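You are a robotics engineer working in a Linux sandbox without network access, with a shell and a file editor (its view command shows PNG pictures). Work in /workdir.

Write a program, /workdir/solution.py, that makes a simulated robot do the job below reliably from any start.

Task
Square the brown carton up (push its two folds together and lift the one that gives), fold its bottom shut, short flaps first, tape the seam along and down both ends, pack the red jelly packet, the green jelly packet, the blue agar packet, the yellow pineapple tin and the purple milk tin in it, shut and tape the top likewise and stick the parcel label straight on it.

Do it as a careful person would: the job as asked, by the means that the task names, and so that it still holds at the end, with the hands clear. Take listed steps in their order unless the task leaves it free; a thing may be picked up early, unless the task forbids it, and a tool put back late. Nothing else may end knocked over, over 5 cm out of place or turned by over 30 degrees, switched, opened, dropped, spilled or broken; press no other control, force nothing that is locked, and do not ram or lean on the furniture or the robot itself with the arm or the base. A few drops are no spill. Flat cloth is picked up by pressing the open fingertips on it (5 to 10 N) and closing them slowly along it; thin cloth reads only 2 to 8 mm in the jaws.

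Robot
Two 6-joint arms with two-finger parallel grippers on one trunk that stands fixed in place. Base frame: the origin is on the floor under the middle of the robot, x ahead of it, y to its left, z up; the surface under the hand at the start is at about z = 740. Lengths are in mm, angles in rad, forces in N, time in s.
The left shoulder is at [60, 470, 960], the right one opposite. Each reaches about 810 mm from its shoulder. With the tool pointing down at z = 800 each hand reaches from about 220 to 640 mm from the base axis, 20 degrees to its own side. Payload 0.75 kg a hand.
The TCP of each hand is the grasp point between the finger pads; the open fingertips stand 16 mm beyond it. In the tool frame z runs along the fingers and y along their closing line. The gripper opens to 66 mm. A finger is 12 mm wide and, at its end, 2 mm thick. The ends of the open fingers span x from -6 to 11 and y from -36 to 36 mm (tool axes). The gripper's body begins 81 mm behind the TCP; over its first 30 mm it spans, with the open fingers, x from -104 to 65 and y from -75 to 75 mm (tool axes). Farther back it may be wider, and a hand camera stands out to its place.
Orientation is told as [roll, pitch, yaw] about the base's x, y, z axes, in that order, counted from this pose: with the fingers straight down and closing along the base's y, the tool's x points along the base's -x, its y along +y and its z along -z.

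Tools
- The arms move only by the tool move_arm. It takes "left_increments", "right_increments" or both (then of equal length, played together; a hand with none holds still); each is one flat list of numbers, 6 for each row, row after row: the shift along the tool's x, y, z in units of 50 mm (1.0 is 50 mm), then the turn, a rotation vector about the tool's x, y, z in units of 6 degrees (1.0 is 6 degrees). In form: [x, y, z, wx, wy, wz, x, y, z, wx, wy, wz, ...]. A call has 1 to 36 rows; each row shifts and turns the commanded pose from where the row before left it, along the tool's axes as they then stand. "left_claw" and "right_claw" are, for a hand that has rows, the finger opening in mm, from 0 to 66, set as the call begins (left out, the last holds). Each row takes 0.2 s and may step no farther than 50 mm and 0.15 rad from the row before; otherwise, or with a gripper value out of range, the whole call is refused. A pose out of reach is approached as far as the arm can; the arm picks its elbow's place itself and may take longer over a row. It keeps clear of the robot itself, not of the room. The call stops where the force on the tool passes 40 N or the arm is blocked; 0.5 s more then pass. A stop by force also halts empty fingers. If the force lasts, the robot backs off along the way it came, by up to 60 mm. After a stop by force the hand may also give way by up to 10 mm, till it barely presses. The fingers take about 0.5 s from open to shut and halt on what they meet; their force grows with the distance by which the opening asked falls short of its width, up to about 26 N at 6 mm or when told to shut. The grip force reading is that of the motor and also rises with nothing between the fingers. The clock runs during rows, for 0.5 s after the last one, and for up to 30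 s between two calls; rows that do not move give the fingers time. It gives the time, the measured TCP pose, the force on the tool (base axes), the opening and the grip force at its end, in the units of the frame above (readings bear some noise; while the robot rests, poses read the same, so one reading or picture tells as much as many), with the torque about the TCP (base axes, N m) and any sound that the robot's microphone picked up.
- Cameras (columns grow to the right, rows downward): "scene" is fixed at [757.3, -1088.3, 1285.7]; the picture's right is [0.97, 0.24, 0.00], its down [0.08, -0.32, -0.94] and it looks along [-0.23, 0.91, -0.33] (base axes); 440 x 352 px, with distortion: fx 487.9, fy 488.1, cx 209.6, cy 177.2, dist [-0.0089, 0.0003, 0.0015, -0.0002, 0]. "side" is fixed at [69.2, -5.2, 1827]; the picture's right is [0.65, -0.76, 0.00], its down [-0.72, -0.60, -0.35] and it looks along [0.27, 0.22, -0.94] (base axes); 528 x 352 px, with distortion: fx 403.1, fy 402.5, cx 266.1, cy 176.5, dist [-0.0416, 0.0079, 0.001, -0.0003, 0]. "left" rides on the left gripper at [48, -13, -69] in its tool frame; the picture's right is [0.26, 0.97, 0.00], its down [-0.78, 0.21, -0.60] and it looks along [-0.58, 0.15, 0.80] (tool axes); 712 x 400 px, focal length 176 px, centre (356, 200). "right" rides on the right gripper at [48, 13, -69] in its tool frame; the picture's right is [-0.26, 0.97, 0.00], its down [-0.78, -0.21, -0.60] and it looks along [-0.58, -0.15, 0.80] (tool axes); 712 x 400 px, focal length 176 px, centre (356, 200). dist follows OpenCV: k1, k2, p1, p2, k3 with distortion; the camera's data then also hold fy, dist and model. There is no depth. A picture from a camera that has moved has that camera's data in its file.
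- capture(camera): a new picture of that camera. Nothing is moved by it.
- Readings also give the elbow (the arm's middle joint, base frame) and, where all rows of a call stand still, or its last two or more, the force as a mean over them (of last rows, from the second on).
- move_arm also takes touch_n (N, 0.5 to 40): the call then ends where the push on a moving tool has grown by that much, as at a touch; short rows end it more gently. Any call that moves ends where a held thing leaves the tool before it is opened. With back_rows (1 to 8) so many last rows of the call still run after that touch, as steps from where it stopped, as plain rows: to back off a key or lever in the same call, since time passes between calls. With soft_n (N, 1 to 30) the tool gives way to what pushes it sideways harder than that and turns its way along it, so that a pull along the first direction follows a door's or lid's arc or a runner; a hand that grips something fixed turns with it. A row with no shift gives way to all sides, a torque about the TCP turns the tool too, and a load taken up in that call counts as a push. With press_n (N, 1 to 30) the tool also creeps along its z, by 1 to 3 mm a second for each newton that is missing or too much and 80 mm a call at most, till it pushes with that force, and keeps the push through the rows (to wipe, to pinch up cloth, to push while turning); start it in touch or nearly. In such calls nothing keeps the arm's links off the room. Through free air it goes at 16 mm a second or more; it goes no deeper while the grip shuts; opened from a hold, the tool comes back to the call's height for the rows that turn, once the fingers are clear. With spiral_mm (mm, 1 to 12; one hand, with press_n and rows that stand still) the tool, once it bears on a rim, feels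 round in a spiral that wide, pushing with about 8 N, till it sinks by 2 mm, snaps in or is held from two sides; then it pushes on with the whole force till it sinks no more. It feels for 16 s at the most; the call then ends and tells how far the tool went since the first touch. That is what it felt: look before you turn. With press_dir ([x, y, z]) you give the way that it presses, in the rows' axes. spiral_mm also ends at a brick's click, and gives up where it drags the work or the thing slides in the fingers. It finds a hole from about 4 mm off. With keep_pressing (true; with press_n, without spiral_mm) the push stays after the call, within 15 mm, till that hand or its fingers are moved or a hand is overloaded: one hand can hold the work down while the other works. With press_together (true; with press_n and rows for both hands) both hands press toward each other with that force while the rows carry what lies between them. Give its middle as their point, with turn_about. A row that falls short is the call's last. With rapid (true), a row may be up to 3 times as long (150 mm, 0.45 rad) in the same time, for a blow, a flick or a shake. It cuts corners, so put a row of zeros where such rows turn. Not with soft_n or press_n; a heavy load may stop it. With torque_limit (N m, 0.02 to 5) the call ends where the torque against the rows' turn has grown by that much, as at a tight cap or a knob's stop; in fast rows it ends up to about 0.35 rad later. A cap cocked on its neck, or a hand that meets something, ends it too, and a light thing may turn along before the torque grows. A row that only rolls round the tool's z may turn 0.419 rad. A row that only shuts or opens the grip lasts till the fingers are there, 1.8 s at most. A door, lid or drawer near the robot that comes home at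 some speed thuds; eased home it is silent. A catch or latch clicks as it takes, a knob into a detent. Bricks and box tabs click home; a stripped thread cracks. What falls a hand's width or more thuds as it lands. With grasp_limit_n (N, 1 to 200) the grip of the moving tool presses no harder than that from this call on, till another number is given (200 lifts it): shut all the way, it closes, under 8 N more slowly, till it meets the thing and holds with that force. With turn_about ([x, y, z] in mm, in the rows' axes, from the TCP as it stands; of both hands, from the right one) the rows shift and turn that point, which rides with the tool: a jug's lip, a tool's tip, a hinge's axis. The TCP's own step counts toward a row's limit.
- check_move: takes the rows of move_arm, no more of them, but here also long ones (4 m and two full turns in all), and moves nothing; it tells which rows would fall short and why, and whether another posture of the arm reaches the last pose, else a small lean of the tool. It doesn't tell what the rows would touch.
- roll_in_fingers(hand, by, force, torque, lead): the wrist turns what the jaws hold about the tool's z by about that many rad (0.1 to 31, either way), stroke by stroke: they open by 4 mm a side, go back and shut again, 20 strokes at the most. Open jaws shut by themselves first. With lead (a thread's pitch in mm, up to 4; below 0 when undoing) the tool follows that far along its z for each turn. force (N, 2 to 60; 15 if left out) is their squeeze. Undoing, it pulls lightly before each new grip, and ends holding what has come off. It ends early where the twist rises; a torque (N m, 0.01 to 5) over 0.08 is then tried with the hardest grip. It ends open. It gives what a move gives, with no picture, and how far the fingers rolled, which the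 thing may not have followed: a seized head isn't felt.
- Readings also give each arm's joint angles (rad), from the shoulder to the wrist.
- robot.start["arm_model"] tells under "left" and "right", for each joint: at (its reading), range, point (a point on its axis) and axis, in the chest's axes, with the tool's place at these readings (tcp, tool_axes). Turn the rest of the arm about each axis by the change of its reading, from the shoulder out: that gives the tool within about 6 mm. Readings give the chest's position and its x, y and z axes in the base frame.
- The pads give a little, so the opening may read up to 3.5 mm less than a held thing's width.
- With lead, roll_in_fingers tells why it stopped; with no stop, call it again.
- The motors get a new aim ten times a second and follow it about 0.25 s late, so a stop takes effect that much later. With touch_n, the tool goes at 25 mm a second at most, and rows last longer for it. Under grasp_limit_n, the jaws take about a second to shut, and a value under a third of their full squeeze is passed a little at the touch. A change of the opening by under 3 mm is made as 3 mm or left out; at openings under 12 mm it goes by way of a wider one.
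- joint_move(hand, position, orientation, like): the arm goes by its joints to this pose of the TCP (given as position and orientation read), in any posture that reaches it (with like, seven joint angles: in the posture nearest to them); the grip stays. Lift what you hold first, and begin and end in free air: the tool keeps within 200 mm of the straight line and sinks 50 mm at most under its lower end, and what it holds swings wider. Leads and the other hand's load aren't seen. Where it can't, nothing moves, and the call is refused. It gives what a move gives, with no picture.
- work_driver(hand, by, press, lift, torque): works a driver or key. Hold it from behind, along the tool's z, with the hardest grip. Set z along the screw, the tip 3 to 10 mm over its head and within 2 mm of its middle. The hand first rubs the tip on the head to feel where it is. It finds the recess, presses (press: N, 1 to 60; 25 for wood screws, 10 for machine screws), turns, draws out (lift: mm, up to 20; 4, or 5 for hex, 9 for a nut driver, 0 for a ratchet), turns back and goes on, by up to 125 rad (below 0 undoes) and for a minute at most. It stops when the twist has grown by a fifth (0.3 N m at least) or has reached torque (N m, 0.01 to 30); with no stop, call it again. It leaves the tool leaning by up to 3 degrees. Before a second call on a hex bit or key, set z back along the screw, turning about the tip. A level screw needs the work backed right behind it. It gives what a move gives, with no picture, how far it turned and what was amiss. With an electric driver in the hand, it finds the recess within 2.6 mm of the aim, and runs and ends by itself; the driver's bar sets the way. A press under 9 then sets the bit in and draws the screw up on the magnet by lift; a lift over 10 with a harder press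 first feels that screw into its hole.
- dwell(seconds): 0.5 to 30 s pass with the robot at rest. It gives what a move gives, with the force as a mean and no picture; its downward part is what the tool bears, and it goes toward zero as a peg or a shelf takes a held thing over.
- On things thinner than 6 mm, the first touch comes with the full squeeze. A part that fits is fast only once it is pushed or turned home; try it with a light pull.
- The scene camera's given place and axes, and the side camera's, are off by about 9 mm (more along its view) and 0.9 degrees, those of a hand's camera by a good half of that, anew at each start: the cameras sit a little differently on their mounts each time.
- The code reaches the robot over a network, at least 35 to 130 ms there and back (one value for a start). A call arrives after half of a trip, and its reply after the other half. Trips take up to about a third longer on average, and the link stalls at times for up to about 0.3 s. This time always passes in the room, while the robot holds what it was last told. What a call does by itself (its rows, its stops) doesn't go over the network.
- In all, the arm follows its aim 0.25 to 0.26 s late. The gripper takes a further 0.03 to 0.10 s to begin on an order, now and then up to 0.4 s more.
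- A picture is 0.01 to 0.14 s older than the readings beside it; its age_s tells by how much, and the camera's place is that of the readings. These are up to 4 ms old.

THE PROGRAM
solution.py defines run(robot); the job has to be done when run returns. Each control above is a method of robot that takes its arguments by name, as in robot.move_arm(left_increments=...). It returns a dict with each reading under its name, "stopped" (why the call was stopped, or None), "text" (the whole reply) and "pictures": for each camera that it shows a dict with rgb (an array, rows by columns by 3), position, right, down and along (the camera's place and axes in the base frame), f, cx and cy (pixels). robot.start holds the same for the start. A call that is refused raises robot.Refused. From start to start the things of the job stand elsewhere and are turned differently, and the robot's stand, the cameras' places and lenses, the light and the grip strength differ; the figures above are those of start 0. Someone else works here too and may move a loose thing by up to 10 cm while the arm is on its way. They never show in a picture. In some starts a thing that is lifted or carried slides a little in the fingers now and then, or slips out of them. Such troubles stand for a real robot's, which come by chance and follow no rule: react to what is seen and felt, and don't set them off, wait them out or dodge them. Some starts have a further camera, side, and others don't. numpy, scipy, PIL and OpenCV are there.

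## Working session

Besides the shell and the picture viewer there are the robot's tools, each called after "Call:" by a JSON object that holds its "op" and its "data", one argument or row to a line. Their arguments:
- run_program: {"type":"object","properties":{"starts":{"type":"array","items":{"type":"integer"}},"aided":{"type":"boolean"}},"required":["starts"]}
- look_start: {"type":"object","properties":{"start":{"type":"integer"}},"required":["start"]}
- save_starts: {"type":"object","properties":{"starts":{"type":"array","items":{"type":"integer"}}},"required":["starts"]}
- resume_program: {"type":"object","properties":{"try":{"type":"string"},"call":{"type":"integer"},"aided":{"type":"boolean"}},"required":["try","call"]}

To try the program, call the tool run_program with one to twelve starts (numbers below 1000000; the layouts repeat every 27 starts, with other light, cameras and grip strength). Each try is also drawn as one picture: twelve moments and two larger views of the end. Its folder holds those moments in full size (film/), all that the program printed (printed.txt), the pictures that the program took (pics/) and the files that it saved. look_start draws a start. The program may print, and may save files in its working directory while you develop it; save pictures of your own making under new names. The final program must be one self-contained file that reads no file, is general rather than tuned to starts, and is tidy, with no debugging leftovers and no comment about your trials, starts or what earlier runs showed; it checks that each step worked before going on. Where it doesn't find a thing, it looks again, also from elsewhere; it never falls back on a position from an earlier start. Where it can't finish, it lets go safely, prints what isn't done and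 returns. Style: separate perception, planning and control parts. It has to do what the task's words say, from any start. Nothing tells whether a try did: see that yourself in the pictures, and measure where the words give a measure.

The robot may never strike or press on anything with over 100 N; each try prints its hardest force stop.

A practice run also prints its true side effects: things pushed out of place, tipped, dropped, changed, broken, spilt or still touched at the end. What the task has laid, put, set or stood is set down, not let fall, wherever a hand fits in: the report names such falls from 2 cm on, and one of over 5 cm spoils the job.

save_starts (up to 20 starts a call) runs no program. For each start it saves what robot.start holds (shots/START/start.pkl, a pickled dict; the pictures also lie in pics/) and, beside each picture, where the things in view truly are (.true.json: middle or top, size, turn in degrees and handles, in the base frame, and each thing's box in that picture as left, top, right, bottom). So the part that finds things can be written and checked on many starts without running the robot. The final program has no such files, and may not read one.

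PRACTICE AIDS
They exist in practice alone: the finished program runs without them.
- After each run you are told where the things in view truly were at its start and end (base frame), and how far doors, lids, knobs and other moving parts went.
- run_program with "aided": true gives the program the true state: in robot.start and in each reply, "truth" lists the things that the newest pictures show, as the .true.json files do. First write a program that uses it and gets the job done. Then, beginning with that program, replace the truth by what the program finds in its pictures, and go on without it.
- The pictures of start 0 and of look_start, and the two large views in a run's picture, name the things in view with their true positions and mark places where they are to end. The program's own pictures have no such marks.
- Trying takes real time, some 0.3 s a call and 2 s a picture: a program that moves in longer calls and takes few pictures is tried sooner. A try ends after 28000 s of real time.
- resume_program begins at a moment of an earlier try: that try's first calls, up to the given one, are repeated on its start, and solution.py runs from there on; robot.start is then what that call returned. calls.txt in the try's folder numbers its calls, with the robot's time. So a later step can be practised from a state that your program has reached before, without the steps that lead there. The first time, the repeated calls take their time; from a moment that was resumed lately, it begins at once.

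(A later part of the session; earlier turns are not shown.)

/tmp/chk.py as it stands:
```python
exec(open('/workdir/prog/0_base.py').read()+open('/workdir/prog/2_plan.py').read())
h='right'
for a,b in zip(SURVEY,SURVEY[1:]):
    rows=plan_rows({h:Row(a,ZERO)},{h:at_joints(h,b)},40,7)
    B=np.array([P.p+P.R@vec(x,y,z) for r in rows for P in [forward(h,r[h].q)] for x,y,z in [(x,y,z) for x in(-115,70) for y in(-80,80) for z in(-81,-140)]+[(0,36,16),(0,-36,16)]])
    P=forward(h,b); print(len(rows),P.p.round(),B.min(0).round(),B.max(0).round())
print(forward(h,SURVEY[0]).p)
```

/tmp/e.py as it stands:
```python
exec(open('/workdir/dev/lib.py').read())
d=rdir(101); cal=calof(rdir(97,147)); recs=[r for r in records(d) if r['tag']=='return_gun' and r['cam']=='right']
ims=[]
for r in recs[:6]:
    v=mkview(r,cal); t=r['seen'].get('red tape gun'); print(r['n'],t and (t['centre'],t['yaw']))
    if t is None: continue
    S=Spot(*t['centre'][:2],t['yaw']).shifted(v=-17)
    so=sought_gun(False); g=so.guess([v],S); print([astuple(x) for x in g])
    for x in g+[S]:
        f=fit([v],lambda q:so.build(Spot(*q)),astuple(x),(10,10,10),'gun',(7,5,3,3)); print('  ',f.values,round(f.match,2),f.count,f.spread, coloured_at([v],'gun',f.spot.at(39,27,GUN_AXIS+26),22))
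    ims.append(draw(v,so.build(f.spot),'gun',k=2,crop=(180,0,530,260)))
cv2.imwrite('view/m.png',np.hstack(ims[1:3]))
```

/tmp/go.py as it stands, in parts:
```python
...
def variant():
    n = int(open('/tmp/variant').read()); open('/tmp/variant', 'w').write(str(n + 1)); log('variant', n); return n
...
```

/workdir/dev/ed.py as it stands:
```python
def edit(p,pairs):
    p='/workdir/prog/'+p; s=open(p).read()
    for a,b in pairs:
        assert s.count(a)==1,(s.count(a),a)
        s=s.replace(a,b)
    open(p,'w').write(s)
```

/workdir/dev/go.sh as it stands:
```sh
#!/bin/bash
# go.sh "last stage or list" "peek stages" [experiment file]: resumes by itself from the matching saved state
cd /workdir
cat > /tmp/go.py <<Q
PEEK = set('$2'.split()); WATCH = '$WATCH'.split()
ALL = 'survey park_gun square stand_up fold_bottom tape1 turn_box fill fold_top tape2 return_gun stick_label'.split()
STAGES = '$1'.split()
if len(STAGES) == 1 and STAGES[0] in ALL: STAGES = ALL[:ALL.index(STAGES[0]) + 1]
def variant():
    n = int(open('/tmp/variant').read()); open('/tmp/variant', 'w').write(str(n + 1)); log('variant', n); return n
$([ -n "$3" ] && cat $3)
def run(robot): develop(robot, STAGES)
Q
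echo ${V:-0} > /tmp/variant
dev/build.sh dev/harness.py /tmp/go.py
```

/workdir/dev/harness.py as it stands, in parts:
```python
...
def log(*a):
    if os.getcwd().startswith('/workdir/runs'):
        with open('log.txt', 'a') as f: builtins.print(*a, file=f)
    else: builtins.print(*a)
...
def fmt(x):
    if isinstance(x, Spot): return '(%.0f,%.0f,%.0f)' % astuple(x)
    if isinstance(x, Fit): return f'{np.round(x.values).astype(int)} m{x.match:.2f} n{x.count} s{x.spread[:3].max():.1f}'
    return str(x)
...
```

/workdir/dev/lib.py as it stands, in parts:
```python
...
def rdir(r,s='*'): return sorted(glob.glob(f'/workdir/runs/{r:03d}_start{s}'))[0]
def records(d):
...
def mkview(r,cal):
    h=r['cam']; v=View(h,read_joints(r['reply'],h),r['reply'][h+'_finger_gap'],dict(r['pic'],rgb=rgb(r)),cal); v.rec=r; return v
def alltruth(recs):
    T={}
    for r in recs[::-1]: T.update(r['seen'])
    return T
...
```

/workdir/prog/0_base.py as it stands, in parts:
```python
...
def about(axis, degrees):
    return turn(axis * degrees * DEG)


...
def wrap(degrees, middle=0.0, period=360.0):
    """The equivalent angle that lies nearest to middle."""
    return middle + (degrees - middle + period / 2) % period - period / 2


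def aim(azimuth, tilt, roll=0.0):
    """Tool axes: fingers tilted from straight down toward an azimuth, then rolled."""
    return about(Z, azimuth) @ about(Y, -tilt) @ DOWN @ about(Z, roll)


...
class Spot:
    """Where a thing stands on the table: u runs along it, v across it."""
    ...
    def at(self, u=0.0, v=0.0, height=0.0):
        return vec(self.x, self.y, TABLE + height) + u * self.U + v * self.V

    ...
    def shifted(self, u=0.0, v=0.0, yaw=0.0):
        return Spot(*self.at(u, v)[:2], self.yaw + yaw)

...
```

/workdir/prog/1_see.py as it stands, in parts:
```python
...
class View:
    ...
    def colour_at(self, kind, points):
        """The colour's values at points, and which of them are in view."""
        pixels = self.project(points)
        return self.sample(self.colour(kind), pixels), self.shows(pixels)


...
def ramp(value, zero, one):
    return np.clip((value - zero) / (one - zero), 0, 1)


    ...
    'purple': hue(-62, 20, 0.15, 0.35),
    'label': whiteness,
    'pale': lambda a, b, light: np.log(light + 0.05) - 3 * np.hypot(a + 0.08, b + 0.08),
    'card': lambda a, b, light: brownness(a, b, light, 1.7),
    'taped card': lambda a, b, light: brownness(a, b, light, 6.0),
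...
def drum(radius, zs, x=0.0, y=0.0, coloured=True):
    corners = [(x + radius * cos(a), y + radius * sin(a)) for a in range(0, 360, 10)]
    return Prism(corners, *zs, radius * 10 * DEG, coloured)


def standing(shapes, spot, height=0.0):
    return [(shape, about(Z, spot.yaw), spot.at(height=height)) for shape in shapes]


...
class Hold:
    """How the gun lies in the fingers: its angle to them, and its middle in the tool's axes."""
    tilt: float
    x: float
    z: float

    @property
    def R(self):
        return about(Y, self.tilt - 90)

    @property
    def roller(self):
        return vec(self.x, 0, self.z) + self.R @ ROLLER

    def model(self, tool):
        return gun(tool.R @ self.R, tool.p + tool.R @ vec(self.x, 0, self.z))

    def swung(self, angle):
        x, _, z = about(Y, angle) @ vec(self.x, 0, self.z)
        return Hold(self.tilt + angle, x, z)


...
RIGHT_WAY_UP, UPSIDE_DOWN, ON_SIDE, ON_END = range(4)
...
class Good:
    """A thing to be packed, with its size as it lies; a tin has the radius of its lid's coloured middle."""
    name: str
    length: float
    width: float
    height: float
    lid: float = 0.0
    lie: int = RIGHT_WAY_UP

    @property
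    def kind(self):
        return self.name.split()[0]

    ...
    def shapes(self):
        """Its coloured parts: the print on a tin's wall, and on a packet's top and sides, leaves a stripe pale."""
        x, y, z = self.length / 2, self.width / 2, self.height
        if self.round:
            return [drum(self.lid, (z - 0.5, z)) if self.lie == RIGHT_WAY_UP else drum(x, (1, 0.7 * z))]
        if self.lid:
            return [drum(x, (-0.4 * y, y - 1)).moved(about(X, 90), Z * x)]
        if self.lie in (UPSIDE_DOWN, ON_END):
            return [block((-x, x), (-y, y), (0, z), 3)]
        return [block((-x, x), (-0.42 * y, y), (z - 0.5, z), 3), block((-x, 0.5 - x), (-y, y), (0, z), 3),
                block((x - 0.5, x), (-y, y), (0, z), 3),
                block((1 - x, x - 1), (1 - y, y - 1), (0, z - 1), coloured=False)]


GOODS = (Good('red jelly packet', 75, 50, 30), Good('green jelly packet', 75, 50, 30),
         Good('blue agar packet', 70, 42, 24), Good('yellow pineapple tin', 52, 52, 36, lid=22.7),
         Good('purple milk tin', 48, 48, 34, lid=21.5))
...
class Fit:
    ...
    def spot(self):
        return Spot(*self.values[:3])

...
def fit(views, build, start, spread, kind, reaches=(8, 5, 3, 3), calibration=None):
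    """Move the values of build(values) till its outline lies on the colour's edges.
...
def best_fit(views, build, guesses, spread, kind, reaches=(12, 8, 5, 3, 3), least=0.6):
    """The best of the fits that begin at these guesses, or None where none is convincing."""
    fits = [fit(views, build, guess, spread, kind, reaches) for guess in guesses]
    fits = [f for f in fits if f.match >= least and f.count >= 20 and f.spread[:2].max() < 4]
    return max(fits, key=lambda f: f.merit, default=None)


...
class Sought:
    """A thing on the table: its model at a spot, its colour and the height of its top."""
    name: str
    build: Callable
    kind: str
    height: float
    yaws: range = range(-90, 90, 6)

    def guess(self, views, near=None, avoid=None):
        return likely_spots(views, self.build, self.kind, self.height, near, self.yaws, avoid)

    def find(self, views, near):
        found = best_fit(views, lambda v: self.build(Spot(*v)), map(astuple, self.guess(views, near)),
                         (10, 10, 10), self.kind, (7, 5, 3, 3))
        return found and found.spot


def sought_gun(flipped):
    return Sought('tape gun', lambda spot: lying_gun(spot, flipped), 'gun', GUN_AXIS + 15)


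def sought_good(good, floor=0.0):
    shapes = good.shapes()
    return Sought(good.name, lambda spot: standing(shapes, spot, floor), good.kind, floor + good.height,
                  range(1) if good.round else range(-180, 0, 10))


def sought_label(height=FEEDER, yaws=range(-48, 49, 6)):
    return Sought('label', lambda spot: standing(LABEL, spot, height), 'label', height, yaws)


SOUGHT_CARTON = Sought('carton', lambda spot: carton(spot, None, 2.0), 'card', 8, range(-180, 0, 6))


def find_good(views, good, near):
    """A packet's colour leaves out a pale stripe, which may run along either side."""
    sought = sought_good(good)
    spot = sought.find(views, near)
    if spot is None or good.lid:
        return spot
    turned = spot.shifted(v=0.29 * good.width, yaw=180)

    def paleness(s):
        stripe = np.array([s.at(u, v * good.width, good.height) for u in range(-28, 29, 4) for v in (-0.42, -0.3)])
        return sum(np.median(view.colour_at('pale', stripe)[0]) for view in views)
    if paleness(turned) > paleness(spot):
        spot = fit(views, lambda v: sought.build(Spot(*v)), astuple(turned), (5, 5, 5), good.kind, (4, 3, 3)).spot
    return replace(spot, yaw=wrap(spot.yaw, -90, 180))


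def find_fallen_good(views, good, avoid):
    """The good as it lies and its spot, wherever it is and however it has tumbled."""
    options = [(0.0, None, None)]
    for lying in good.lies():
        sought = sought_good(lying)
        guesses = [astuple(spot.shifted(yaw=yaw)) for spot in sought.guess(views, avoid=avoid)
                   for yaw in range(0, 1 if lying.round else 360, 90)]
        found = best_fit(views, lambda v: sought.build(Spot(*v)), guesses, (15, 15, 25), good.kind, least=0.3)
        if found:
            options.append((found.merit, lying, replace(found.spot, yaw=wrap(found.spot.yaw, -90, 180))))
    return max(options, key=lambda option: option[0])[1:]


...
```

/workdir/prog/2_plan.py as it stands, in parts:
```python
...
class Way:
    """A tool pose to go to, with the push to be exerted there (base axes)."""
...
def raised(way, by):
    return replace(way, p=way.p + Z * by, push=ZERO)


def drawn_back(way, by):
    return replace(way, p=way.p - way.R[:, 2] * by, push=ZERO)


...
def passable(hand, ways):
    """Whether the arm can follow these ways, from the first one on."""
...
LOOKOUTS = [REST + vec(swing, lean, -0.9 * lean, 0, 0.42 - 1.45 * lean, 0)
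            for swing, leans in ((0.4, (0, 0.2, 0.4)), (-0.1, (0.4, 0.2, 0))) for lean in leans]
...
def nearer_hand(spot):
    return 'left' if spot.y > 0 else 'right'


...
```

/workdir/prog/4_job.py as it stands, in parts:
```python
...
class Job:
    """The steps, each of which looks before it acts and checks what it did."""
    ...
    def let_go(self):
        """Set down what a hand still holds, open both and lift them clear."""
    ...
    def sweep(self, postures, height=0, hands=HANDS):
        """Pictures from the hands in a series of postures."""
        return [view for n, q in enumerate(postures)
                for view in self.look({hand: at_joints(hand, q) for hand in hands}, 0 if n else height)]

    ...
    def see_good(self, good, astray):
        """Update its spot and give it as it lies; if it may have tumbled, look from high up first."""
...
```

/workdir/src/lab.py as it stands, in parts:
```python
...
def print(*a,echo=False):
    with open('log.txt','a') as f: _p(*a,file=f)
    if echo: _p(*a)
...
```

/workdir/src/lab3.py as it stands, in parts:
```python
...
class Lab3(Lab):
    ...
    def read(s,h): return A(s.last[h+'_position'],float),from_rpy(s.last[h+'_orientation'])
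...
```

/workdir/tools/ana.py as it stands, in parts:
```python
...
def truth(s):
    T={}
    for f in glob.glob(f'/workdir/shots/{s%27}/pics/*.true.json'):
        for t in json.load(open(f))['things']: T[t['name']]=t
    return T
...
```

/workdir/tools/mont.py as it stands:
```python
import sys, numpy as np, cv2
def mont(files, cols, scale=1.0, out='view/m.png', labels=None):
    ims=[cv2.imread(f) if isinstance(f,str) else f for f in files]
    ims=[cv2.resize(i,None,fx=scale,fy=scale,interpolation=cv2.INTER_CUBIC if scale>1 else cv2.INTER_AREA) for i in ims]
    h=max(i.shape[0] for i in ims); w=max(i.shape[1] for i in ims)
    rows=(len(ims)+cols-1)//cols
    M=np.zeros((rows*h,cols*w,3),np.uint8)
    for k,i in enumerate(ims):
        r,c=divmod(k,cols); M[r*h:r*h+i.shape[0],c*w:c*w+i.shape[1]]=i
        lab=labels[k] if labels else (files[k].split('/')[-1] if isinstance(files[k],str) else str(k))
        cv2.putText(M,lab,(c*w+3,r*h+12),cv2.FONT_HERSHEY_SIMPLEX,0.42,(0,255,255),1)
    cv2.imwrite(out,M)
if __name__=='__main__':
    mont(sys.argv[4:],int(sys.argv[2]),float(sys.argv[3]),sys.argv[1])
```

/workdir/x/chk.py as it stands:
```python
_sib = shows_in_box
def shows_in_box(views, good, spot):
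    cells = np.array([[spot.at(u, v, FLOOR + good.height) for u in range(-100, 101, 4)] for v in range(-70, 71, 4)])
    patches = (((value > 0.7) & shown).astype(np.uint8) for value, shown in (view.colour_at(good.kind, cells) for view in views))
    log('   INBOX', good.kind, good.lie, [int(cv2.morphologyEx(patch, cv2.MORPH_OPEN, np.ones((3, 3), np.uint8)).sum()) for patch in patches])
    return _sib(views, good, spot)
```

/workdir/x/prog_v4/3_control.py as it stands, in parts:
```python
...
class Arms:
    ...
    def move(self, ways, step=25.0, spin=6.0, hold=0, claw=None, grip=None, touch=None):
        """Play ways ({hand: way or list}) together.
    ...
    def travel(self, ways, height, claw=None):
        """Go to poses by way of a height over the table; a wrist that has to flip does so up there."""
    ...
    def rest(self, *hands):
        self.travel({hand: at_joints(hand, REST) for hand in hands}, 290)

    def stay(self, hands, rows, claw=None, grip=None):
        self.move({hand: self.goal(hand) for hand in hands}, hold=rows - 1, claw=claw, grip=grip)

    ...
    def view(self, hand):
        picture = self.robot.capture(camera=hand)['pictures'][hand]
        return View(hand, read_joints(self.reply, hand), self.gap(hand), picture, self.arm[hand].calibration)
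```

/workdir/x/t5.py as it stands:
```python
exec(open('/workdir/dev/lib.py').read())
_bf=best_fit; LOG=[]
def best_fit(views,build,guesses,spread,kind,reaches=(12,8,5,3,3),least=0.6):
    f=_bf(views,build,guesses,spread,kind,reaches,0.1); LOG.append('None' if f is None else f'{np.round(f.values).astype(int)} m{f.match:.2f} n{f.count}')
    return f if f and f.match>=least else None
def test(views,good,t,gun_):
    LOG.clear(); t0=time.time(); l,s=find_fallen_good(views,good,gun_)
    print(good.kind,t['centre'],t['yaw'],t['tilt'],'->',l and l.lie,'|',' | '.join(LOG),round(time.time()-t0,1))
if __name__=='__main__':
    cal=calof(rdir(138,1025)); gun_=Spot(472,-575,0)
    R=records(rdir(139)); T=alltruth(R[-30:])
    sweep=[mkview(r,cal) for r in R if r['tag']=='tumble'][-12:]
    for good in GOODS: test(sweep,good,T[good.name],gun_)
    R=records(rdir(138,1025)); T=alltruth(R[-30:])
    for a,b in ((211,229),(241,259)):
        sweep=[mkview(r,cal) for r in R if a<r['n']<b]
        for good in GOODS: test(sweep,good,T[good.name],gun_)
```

Call:
{"op": "resume_program", "data": {
  "try": "138_start1025",
  "call": 176,
  "aided": true
}}

```text
start 1025: the program ran to its end; ended at 472 s after 17 calls; force stops 0; side effects: pc red is still touched; picture: runs/142_start1025/film.png
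truly, at the start (base frame, mm): brown carton middle [476.0, 39.0, 742.0], turned -102.0 degrees; red jelly packet middle [330.0, 269.0, 755.0], turned -101.0 degrees; brown carton inside top [437.0, 47.0, 818.0], turned -102.0 degrees; green jelly packet middle [411.0, 234.0, 755.0], turned -80.0 degrees; blue agar packet middle [408.0, 384.0, 752.0], turned -123.0 degrees; yellow pineapple tin middle [322.0, 401.0, 758.0], turned -90.0 degrees; purple milk tin middle [372.0, -446.0, 757.0], turned -90.0 degrees; parcel label middle [550.0, 277.0, 815.0], turned -119.0 degrees; brown carton back bottom flap middle [362.0, -90.0, 751.0], turned to 0.0 degrees (shut 90.0, open 0.0); brown carton front bottom flap middle [394.0, 57.0, 742.0], turned to 0.0 degrees (shut 90.0, open 0.0); brown carton back wall middle [444.0, -108.0, 751.0], turned to 178.0 degrees (shut 90.0, open 0.0); brown carton left bottom flap middle [404.0, 85.0, 748.0], turned to 0.0 degrees (shut 90.0, open 0.0); label feeder middle [572.0, 265.0, 777.0], turned -119.0 degrees; brown carton left wall middle [483.0, 68.0, 748.0], turned to 2.0 degrees (shut 90.0, open 0.0); brown carton back top flap middle [526.0, -126.0, 751.0], turned to 0.0 degrees (shut 90.0, open 0.0); brown carton front top flap middle [558.0, 21.0, 742.0], turned to 0.0 degrees (shut 90.0, open 0.0)
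truly, at the end (base frame, mm): brown carton middle [462.0, 67.0, 787.0], turned -49.0 degrees; red jelly packet middle [331.0, 269.0, 755.0], turned -101.0 degrees; brown carton inside top [404.0, 17.0, 748.0], turned -49.0 degrees; green jelly packet middle [411.0, 234.0, 755.0], turned -80.0 degrees; blue agar packet middle [408.0, 384.0, 752.0], turned -123.0 degrees; yellow pineapple tin middle [322.0, 401.0, 758.0], turned -90.0 degrees; purple milk tin middle [372.0, -446.0, 757.0], turned -90.0 degrees; parcel label middle [550.0, 277.0, 815.0], turned -119.0 degrees; brown carton back top flap middle [333.0, -54.0, 863.0], turned to -37.6 degrees (shut 90.0, open 0.0); brown carton left wall middle [336.0, 95.0, 787.0], turned to 87.4 degrees (shut 90.0, open 0.0); brown carton left top flap middle [321.0, 111.0, 860.0], turned to -35.3 degrees (shut 90.0, open 0.0); brown carton right top flap middle [493.0, -84.0, 859.0], turned to -38.4 degrees (shut 90.0, open 0.0); brown carton left bottom flap middle [362.0, 67.0, 747.0], turned to 92.7 degrees (shut 90.0, open 0.0); brown carton back wall middle [350.0, -39.0, 787.0], turned to 92.6 degrees (shut 90.0, open 0.0); label feeder middle [572.0, 265.0, 777.0], turned -119.0 degrees; brown carton front bottom flap middle [433.0, 42.0, 742.0], turned to 90.3 degrees (shut 90.0, open 0.0)
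truly, parts that move: brown carton back bottom flap turns from 90 (shut) to 0 (open) degrees: 0 at the start, 0 to 90.3 on the way, 90.2 at the end; brown carton front bottom flap turns from 90 (shut) to 0 (open) degrees: 0 at the start, 0 to 90.3 on the way, 90.3 at the end; brown carton back wall turns from 90 (shut) to 0 (open) degrees: 178 at the start, 92.6 to 178 on the way, 92.6 at the end; brown carton left bottom flap turns from 90 (shut) to 0 (open) degrees: 0 at the start, 0 to 95 on the way, 92.7 at the end; brown carton left wall turns from 90 (shut) to 0 (open) degrees: 2 at the start, 2 to 87.4 on the way, 87.4 at the end; brown carton back top flap turns from 90 (shut) to 0 (open) degrees: 0 at the start, -74.6 to 0.6 on the way, -37.6 at the end; brown carton front top flap turns from 90 (shut) to 0 (open) degrees: 0 at the start, -71.5 to 0.5 on the way, -36.1 at the end; brown carton left top flap turns from 90 (shut) to 0 (open) degrees: 0.8 at the start, -70.5 to 0.8 on the way, -35.3 at the end
first 193;
```

```bash
cd /workdir && tail -12 runs/142_start1025/log.txt | cut -c1-150; python3 - <<'E'
exec(open('/workdir/dev/lib.py').read())
d=rdir(142); R=records(d)[-3:]
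mont([cv2.imread(r['file'])[20:260,230:500] for r in R],3,1.9,'view/m.png',[str(r['n']) for r in R])
E
grep -h -E "^#[0-9]+ fill .*g(4[0-9]|5[0-9])/(8|9|10|11) *$" runs/138_*/log.txt runs/109_*/log.txt runs/102_*/log.txt | grep -E " 7[67][0-9]\]" | grep -o -E "g[0-9]+/" | sort | uniq -c
```

```text
   fit card [413  14 -49  92 -37 -38 -36 -35] m0.94 n290 s0.4
#186 first l [343 309 843] e[-4 0 -1] F[1 0 3] g66/0  
   fit red [ 337  267 -100] m0.77 n90 s0.5
WAY [337.2 267.3 769. ] [[0.16, 0.98, -0.08], [0.87, -0.18, -0.46], [-0.47, 0.0, -0.88]]
#188 first l [339 292 816] e[-3 -1 -1] F[1 0 3] g63/0  
   P 189 [330.0, 269.0, 755.0] -101.0 0 [740.0, 770.0]
#190 first l [335 267 770] e[-2 0 1] F[-3 2 4] g63/0  
   P 191 [330.0, 269.0, 755.0] -101.0 0 [740.0, 770.0]
variant 0
#192 first l [337 266 770] e[0 -1 1] F[-2 2 2] g50/10  
   P 193 [331.0, 269.0, 755.0] -101.0 0 [740.0, 770.0]
DONE first 193 [462.0, 67.0, 787.0] y-49 t90 sh 87 b:90,?,?,93 t:-36,-38,-38,-35
     23 g41/
      7 g43/
      1 g44/
      1 g45/
     30 g47/
      1 g48/
     42 g50/
     31 g51/
     18 g52/
      5 g54/
      1 g55/
```

View /workdir/view/m.png

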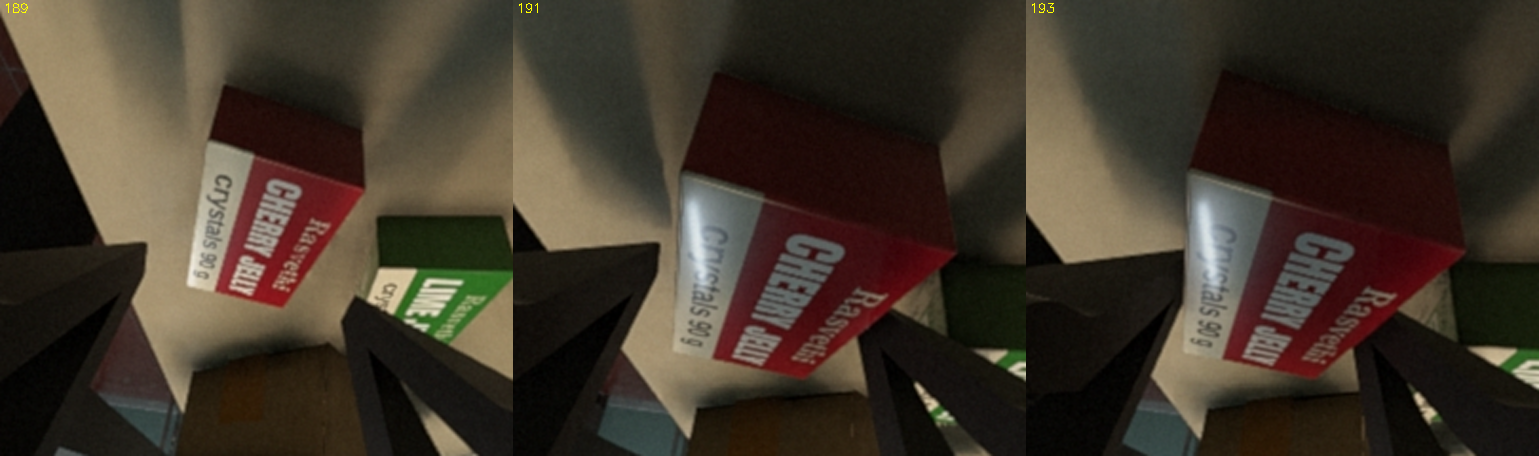

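```bash
cd /workdir && cat > x/tumble2.py <<'E'
def _again(self):
    arms = self.arms; v = variant()
    for good in (GOODS[4], GOODS[3], GOODS[2], GOODS[0]):
      try:
        lying = self.see_good(good, True); spot = self.goods[good]; hand = nearer_hand(spot)
        t = arms.robot.truth[good.name]; log('LIE', good.name, lying.lie, fmt(spot), t['centre'], t['yaw'], t['tilt'])
        if lying.lie == RIGHT_WAY_UP: continue
        mid = spot.at(height=lying.height / 2); opts = []
        for az in (spot.yaw, spot.yaw + 180):
          for s in ((1, -1) if v % 2 else (-1, 1)):
            if good.lid:
                R0 = about(spot.U, -12 * s) @ aim(az, 0); T = about(spot.U, 50 * s); h1 = 34
                R0 = aim(az, 0)
            else:
                R0 = about(spot.V, -20 * s) @ aim(az, 0); T = about(spot.V, 55 * s); h1 = 42
            way = Way(spot.at(0, 0, lying.height - 4), R0)
            end = Way(spot.at(height=h1) + X * 25 + T @ (way.p - mid), T @ R0)
            ways = [drawn_back(way, 55), way, raised(way, 50), raised(end, 40), end, drawn_back(end, 45), raised(drawn_back(end, 45), 60)]
            if passable(hand, ways): opts.append(ways)
        if not opts: log('NOWAY'); continue
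        ways = opts[0]
        arms.travel({hand: ways[0]}, 200, claw=66); arms.move({hand: ways[1]}, step=6); arms.stay([hand], 8, claw=0, grip=14)
        arms.move({hand: ways[2:5]}, step=12); arms.stay([hand], 4, claw=66); arms.move({hand: ways[5:]}, step=12); arms.rest(hand)
      except Trouble as e: log('EXC', repr(e)); self.let_go()
    views = self.sweep(LOOKOUTS, 290)
    for good in GOODS:
        l, s = find_fallen_good(views, good, self.gun); t = arms.robot.truth[good.name]; log('NOW', good.name, l and l.lie, fmt(s), t['centre'], t['yaw'], t['tilt'])
_sg = Job.see_good
Job.see_good = lambda self, good, astray: _sg(self, good, True)
Job.again = _again
E
cat x/tumble2.py x/chk.py > x/e.py; V=0 dev/go.sh "tumble again fill fold_top" "" x/e.py
```

```text
2724 solution.py
```

Call:
{"op": "resume_program", "data": {
  "try": "139_start1025",
  "call": 245,
  "aided": true
}}

```text
start 1025: the program ran to its end; ended at 1061 s after 318 calls; force stops 2, the hardest at 52 N; side effects: none; picture: runs/143_start1025/film.png
truly, at the start (base frame, mm): brown carton middle [476.0, 39.0, 742.0], turned -102.0 degrees; red jelly packet middle [330.0, 269.0, 755.0], turned -101.0 degrees; brown carton inside top [437.0, 47.0, 818.0], turned -102.0 degrees; green jelly packet middle [411.0, 234.0, 755.0], turned -80.0 degrees; blue agar packet middle [408.0, 384.0, 752.0], turned -123.0 degrees; yellow pineapple tin middle [322.0, 401.0, 758.0], turned -90.0 degrees; purple milk tin middle [372.0, -446.0, 757.0], turned -90.0 degrees; parcel label middle [550.0, 277.0, 815.0], turned -119.0 degrees; brown carton back bottom flap middle [362.0, -90.0, 751.0], turned to 0.0 degrees (shut 90.0, open 0.0); brown carton front bottom flap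 middle [394.0, 57.0, 742.0], turned to 0.0 degrees (shut 90.0, open 0.0); brown carton back wall middle [444.0, -108.0, 751.0], turned to 178.0 degrees (shut 90.0, open 0.0); brown carton left bottom flap middle [404.0, 85.0, 748.0], turned to 0.0 degrees (shut 90.0, open 0.0); label feeder middle [572.0, 265.0, 777.0], turned -119.0 degrees; brown carton left wall middle [483.0, 68.0, 748.0], turned to 2.0 degrees (shut 90.0, open 0.0); brown carton back top flap middle [526.0, -126.0, 751.0], turned to 0.0 degrees (shut 90.0, open 0.0); brown carton front top flap middle [558.0, 21.0, 742.0], turned to 0.0 degrees (shut 90.0, open 0.0)
truly, at the end (base frame, mm): brown carton middle [458.0, 74.0, 787.0], turned -51.0 degrees; red jelly packet middle [466.0, -3.0, 762.0], turned -55.0 degrees; brown carton inside top [398.0, 26.0, 748.0], turned -51.0 degrees; green jelly packet middle [405.0, -48.0, 762.0], turned -52.0 degrees; blue agar packet middle [334.0, 54.0, 759.0], turned -50.0 degrees; yellow pineapple tin middle [382.0, 106.0, 773.0], turned -51.0 degrees; purple milk tin middle [401.0, -366.0, 757.0], turned 116.0 degrees; parcel label middle [550.0, 277.0, 815.0], turned -119.0 degrees; red tape gun middle [489.0, -564.0, 767.0], turned -177.0 degrees; brown carton left top flap middle [318.0, 123.0, 860.0], turned to -36.3 degrees (shut 90.0, open 0.0); label feeder middle [572.0, 265.0, 777.0], turned -119.0 degrees; brown carton front top flap middle [476.0, 88.0, 864.0], turned to -36.4 degrees (shut 90.0, open 0.0); brown carton left wall middle [333.0, 106.0, 787.0], turned to 87.4 degrees (shut 90.0, open 0.0); brown carton right top flap middle [484.0, -77.0, 859.0], turned to -38.3 degrees (shut 90.0, open 0.0); brown carton back top flap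 middle [324.0, -44.0, 862.0], turned to -40.2 degrees (shut 90.0, open 0.0)
truly, parts that move: brown carton back bottom flap turns from 90 (shut) to 0 (open) degrees: 0 at the start, 0 to 90.3 on the way, 90.1 at the end; brown carton front bottom flap turns from 90 (shut) to 0 (open) degrees: 0 at the start, 0 to 90.4 on the way, 90.3 at the end; brown carton back wall turns from 90 (shut) to 0 (open) degrees: 178 at the start, 92.6 to 178 on the way, 92.6 at the end; brown carton left bottom flap turns from 90 (shut) to 0 (open) degrees: 0 at the start, 0 to 95 on the way, 90 at the end; brown carton left wall turns from 90 (shut) to 0 (open) degrees: 2 at the start, 2 to 87.4 on the way, 87.4 at the end; brown carton back top flap turns from 90 (shut) to 0 (open) degrees: 0 at the start, -78.6 to 0.6 on the way, -40.2 at the end; brown carton front top flap turns from 90 (shut) to 0 (open) degrees: 0 at the start, -72.1 to 0.5 on the way, -36.4 at the end; brown carton left top flap turns from 90 (shut) to 0 (open) degrees: 0.8 at the start, -72.3 to 0.8 on the way, -36.3 at the end
again 367; TROUBLE fill Trouble('the purple milk tin is not to be found')
```

```bash
cd /workdir && grep -E "LIE|NOW|EXC|STOP|LETGO|CHECK|INBOX|fit (purple|yellow)" runs/143_start1025/log.txt | cut -c1-170;  python3 - <<'E'
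exec(open('/workdir/dev/lib.py').read())
d=rdir(143); R=[r for r in records(d) if r['cam']=='right'][-6:]
mont([cv2.imread(r['file'])[0:230,190:520] for r in R],3,1.5,'view/m.png',[str(r['n']) for r in R])
E
```

```text
   fit purple [ 376 -421    0] m0.42 n51 s25.0
   fit purple None
   fit purple [ 376 -424    3] m0.57 n91 s1.6
LIE purple milk tin 2 (376,-424,-177) [369.0, -434.0, 764.0] -170.0 90
#267 again r [409 -434 807] e[7 5 20] F[2 0 0] g34/12  STOP stopped in row 18 (right hand): the force on the tool passed its limit at 40 N (the readings are from after th
EXC Stopped('stopped in row 18 (right hand): the force on the tool passed its limit at 40 N (the readings are from after the stop); the commanded pose is now the measured
   LETGO Stopped('stopped in row 18 (right hand): the force on the tool passed its limit at 40 N (the reading
   fit yellow None
   fit yellow None
   fit yellow [ 270  388 -167] m0.38 n43 s1.1
LIE yellow pineapple tin 2 (270,388,-167) [263.0, 392.0, 766.0] -166.0 90
#294 again l [303 372 823] e[3 0 35] F[0 1 3] g36/12  STOP stopped in row 18 (left hand): the force on the tool passed its limit at 52 N (the readings are from after the
EXC Stopped('stopped in row 18 (left hand): the force on the tool passed its limit at 52 N (the readings are from after the stop); the commanded pose is now the measured 
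   LETGO Stopped('stopped in row 18 (left hand): the force on the tool passed its limit at 52 N (the readings
LIE blue agar packet 3 (409,379,-124) [403.0, 381.0, 775.0] 56.0 90
LIE red jelly packet 3 (324,256,-104) [317.0, 257.0, 777.0] 38.0 90
NOW red jelly packet 0 (362,263,-106) [341.0, 268.0, 755.0] -106.0 0
NOW green jelly packet 0 (438,230,-83) [431.0, 231.0, 755.0] -84.0 0
NOW blue agar packet 0 (450,382,-124) [433.0, 390.0, 752.0] -124.0 0
   fit yellow None
   fit yellow None
   fit yellow [298 395   9] m0.37 n47 s1.3
NOW yellow pineapple tin 2 (298,395,-171) [293.0, 390.0, 766.0] -170.0 90
   fit purple None
   fit purple None
   fit purple None
NOW purple milk tin None None [401.0, -366.0, 757.0] 116.0 180
   INBOX red 0 [118]
   INBOX green 0 [106]
   INBOX blue 0 [48]
   fit yellow None
   fit yellow None
   fit yellow [298 395   7] m0.34 n43 s1.2
   INBOX yellow 2 [0]
   CHECK shows_in_box False
   fit purple None
   fit purple None
   fit purple None
   fit purple None
   fit purple None
   fit purple None
   fit purple None
   fit purple None
   fit purple None
```

View /workdir/view/m.png

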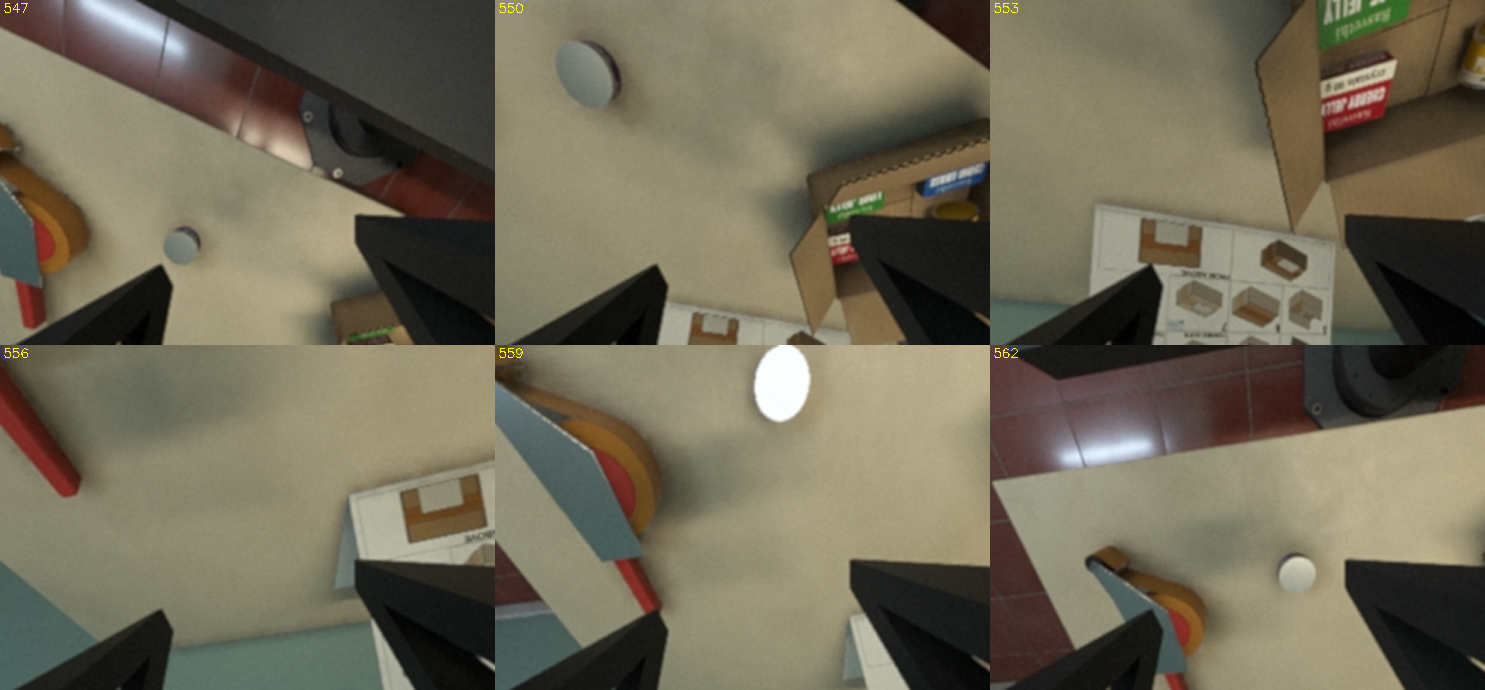

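```bash
cd /workdir && python3 - <<'E'
exec(open('/workdir/dev/ed.py').read())
edit('1_see.py',[("""    'label': whiteness,
""","""    'label': whiteness,
    'metal': lambda a, b, light: ramp(a + b, -0.05, -0.13) * ramp(np.hypot(a, b), 0.5, 0.4) * ramp(light, 0.3, 0.45),
"""),
("""    @property
    def round(self):
        return self.lid > 0 and self.lie != ON_SIDE
""","""    @property
    def round(self):
        return self.lid > 0 and self.lie != ON_SIDE

    @property
    def striped(self):
        return not self.lid and self.lie in (RIGHT_WAY_UP, ON_SIDE)

    @property
    def colour(self):
        return 'metal' if self.lid and self.lie == UPSIDE_DOWN else self.kind
"""),
('''        """Its coloured parts: the print on a tin's wall, and on a packet's top and sides, leaves a stripe pale."""
''',''),
("drum(self.lid, (z - 0.5, z)) if self.lie == RIGHT_WAY_UP else drum(x, (1, 0.7 * z))]","drum(self.lid if self.lie == RIGHT_WAY_UP else x, (z - 0.5, z))]"),
("        if self.lie in (UPSIDE_DOWN, ON_END):\n","        if not self.striped:\n"),
("""def sought_good(good, floor=0.0):
    shapes = good.shapes()
    return Sought(good.name, lambda spot: standing(shapes, spot, floor), good.kind, floor + good.height,
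                  range(1) if good.round else range(-180, 0, 10))
""","""def sought_good(good):
    return Sought(partial(standing, good.shapes()), good.colour, good.height, range(-180, 0, 180 if good.round else 10))
"""),
("""    name: str
    build: Callable
""","""    build: Callable
"""),
("Sought('tape gun', lambda","Sought(lambda"),("Sought('label', lambda","Sought(lambda"),("Sought('carton', lambda","Sought(lambda"),
('''def find_good(views, good, near):
    """A packet's colour leaves out a pale stripe, which may run along either side."""
    sought = sought_good(good)
    spot = sought.find(views, near)
    if spot is None or good.lid:
        return spot
    turned = spot.shifted(v=0.29 * good.width, yaw=180)

    def paleness(s):
        stripe = np.array([s.at(u, v * good.width, good.height) for u in range(-28, 29, 4) for v in (-0.42, -0.3)])
        return sum(np.median(view.colour_at('pale', stripe)[0]) for view in views)
    if paleness(turned) > paleness(spot):
        spot = fit(views, lambda v: sought.build(Spot(*v)), astuple(turned), (5, 5, 5), good.kind, (4, 3, 3)).spot
    return replace(spot, yaw=wrap(spot.yaw, -90, 180))
''','''def mind_stripe(views, good, spot):
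    """A packet's colour leaves out a pale stripe, which may run along either side."""
    def paleness(s):
        stripe = np.array([s.at(u, v * good.width, good.height) for u in range(-28, 29, 4) for v in (-0.42, -0.3)])
        return sum(np.median(view.colour_at('pale', stripe)[0]) for view in views)
    build, turned = sought_good(good).build, spot.shifted(v=0.29 * good.width, yaw=180)
    if good.striped and paleness(turned) > paleness(spot):
        spot = fit(views, lambda v: build(Spot(*v)), astuple(turned), (5, 5, 5), good.colour, (4, 3, 3)).spot
    return replace(spot, yaw=wrap(spot.yaw, -90, 180))


def find_good(views, good, near):
    spot = sought_good(good).find(views, near)
    return spot and mind_stripe(views, good, spot)
'''),
("""        found = best_fit(views, lambda v: sought.build(Spot(*v)), guesses, (15, 15, 25), good.kind, least=0.3)
        if found:
            options.append((found.merit, lying, replace(found.spot, yaw=wrap(found.spot.yaw, -90, 180))))
""","""        found = best_fit(views, lambda v: sought.build(Spot(*v)), guesses, (15, 15, 25), lying.colour,
                         least=0.55 if lying.round else 0.28)
        if found:
            options.append((found.merit, lying, mind_stripe(views, lying, found.spot)))
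""")])
E
grep -n "sought_good(" prog/*.py dev/*.py | cut -c1-150; cat >> x/t5.py <<'E'
    R=records(rdir(143)); 
    def sweeps(R):
        i=0
        while i+12<=len(R):
            g=R[i:i+12]
            if all(r['cam']==('left','right')[k%2] for k,r in enumerate(g)) and g[-1]['n']-g[0]['n']==16 and all(r['reply'][r['cam']+'_position'][2]>1010 for r in g): yield g; i+=12
            else: i+=1
    S=list(sweeps(R)); print(len(S))
    for g in S[3:5]+S[-2:-1]:
        T=alltruth(g[::-1]); print('sweep',g[0]['n'])
        for good in GOODS: test([mkview(r,cal) for r in g],good,T[good.name],Spot(489,-580,3))
E
sed -i "s/'->',l and l.lie,/'->',l and l.lie,s and np.round(astuple(s)).astype(int),/" x/t5.py; python3 x/t5.py | cut -c1-220
```

```text
prog/1_see.py:601:def sought_good(good):
prog/1_see.py:617:    build, turned = sought_good(good).build, spot.shifted(v=0.29 * good.width, yaw=180)
prog/1_see.py:624:    spot = sought_good(good).find(views, near)
prog/1_see.py:632:        sought = sought_good(lying)
prog/4_job.py:104:            self.goods = {good: likeliest(views, sought_good(good), self.gun if good.kind == 'red' else None)
red [316.0, 258.0, 777.0] -102.0 90 -> 3 [ 323  256 -103] | [321 235 258] m0.25 n113 | [320 246 -16] m0.24 n86 | [ 313  257 -192] m0.26 n94 | [ 323  256 -103] m0.63 n207 2.7
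green [431.0, 231.0, 755.0] -84.0 0 -> 0 [438 230 -83] | [438 230 -83] m0.61 n305 | [438 229 -83] m0.42 n175 | [447 230  93] m0.37 n159 | [ 444  243 -178] m0.31 n128 3.1
blue [403.0, 381.0, 775.0] 56.0 90 -> 3 [ 409  379 -124] | [409 356  62] m0.17 n73 | [421 395  55] m0.11 n43 | [422 372 119] m0.15 n59 | [ 409  379 -124] m0.48 n159 2.8
yellow [263.0, 392.0, 766.0] -166.0 90 -> 2 [ 270  388 -167] | None | [ 717 -139 -180] m0.53 n141 | [ 270  388 -167] m0.38 n44 1.3
purple [369.0, -434.0, 764.0] -170.0 90 -> 2 [ 377 -424 -175] | [ 376 -419 -180] m0.34 n46 | [ 719 -139 -180] m0.52 n139 | [ 377 -424    5] m0.55 n92 1.2
red [329.0, 259.0, 765.0] -100.0 90 -> 2 [ 336  258 -100] | [ 411 -746    0] m0.25 n93 | [ 330 -773 -180] m0.37 n78 | [ 336  258 -100] m0.45 n197 | [334 271 -11] m0.20 n73 3.2
green [411.0, 234.0, 755.0] -80.0 0 -> 0 [417 233 -80] | [417 233 -80] m0.60 n292 | [435 236 -80] m0.35 n144 | [427 234  95] m0.37 n159 | [ 424  246 -171] m0.33 n132 2.7
blue [408.0, 384.0, 752.0] -123.0 0 -> 0 [ 415  384 -123] | [ 415  384 -123] m0.68 n297 | [ 415  384 -123] m0.42 n159 | [ 420  379 -122] m0.44 n164 | [411 369 -28] m0.41 n146 2.6
yellow [322.0, 401.0, 758.0] -90.0 0 -> 0 [ 329  400 -179] | [ 329  400 -179] m0.93 n100 | [ 717 -139 -180] m0.55 n145 | [336 402 -29] m0.30 n40 1.3
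purple [372.0, -446.0, 757.0] -90.0 0 -> 0 [ 383 -446 -180] | [ 383 -446 -180] m0.91 n124 | [ 719 -139 -180] m0.52 n137 | [ 381 -452  191] m0.54 n91 1.3
red [329.0, 259.0, 765.0] -100.0 90 -> 2 [ 336  258 -100] | [ 409 -746    0] m0.24 n89 | [ 328 -773 -180] m0.35 n77 | [ 336  258 -100] m0.43 n190 | [335 272 -13] m0.19 n67 3.3
green [411.0, 234.0, 755.0] -80.0 0 -> 0 [418 233 -80] | [418 233 -80] m0.61 n304 | [435 236 -80] m0.35 n147 | [426 234  97] m0.35 n151 | [ 418  244 -150] m0.27 n109 2.7
blue [408.0, 384.0, 752.0] -123.0 0 -> 0 [ 415  384 -123] | [ 415  384 -123] m0.70 n307 | [ 415  384 -123] m0.44 n164 | [ 420  379 -122] m0.42 n158 | [410 370 -33] m0.35 n122 2.6
yellow [322.0, 401.0, 758.0] -90.0 0 -> 0 [ 329  400 -179] | [ 329  400 -179] m0.91 n98 | [ 717 -139 -180] m0.55 n145 | [336 403 -23] m0.30 n40 1.3
purple [372.0, -446.0, 757.0] -90.0 0 -> 0 [ 383 -446 -180] | [ 383 -446 -180] m0.97 n128 | [ 719 -139 -180] m0.53 n140 | [ 380 -445    6] m0.54 n93 1.3
12
sweep 326
red [317.0, 257.0, 777.0] 38.0 90 -> 3 [ 324  256 -104] | [322 249 -16] m0.30 n125 | [340 240 -16] m0.21 n77 | [ 315  256 -193] m0.25 n91 | [ 324  256 -104] m0.63 n207 2.4
green [431.0, 231.0, 755.0] -84.0 0 -> 0 [438 230 -83] | [438 230 -83] m0.58 n287 | [438 229 -83] m0.42 n174 | [447 230  93] m0.38 n166 | [ 443  242 -176] m0.28 n114 2.8
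blue [433.0, 390.0, 752.0] -124.0 0 -> 0 [ 439  390 -124] | [ 439  390 -124] m0.67 n261 | [ 440  390 -124] m0.42 n146 | [ 445  387 -123] m0.41 n143 | [436 377 -29] m0.44 n131 2.6
yellow [293.0, 390.0, 766.0] -170.0 90 -> 1 [ 409 -366 -179] | None | [ 409 -366 -179] m0.74 n109 | [ 300  385 -173] m0.34 n43 1.2
purple [401.0, -366.0, 757.0] 116.0 180 -> 1 [ 410 -366   -1] | None | [ 410 -366 -181] m0.83 n121 | [ 250 -669  -88] m0.35 n22 1.2
sweep 351
red [341.0, 268.0, 755.0] -106.0 0 -> 0 [ 348  267 -106] | [362 263  74] m0.57 n268 | [ 348  267 -106] m0.38 n146 | [ 355  265 -104] m0.45 n192 | [356 274 -14] m0.24 n91 2.3
green [431.0, 231.0, 755.0] -84.0 0 -> 0 [438 230 -83] | [438 230 -83] m0.59 n292 | [438 229 -83] m0.42 n173 | [447 230  93] m0.36 n159 | [ 443  242 -176] m0.29 n118 2.8
blue [433.0, 390.0, 752.0] -124.0 0 -> 0 [ 440  389 -124] | [450 382  56] m0.65 n258 | [ 440  389 -124] m0.41 n151 | [ 445  386 -123] m0.41 n146 | [437 376 -29] m0.43 n134 2.5
yellow [293.0, 390.0, 766.0] -170.0 90 -> 1 [ 409 -366 -179] | None | [ 409 -366 -179] m0.71 n104 | [298 395   9] m0.37 n47 1.2
purple [401.0, -366.0, 757.0] 116.0 180 -> 1 [ 411 -366   -1] | None | [ 411 -366 -181] m0.82 n122 | None 1.2
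sweep 528
red [466.0, -3.0, 762.0] -55.0 0 -> 2 [471   9 -53] | [473   1 -55] m0.31 n184 | [ 328 -773 -180] m0.34 n76 | [471   9 -53] m0.32 n192 | [480 -16 -53] m0.18 n92 3.0
green [405.0, -48.0, 762.0] -52.0 0 -> 2 [409 -39 -50] | [413 -57 -52] m0.26 n118 | [415 -40 -52] m0.22 n86 | [416 -33 129] m0.28 n114 | [414 -57  39] m0.19 n66 2.9
blue [334.0, 54.0, 759.0] -50.0 0 -> None None | [346  50 -62] m0.17 n71 | [341  65 -51] m0.17 n52 | [342  61 -46] m0.20 n76 | None 2.4
yellow [382.0, 106.0, 773.0] -51.0 90 -> 1 [ 409 -366 -179] | [ 387   93 -180] m0.24 n30 | [ 409 -366 -179] m0.80 n117 | [387 118  29] m0.29 n52 1.2
purple [401.0, -366.0, 757.0] 116.0 180 -> 1 [ 411 -366   -1] | None | [ 411 -366 -181] m0.85 n126 | None 1.1
```

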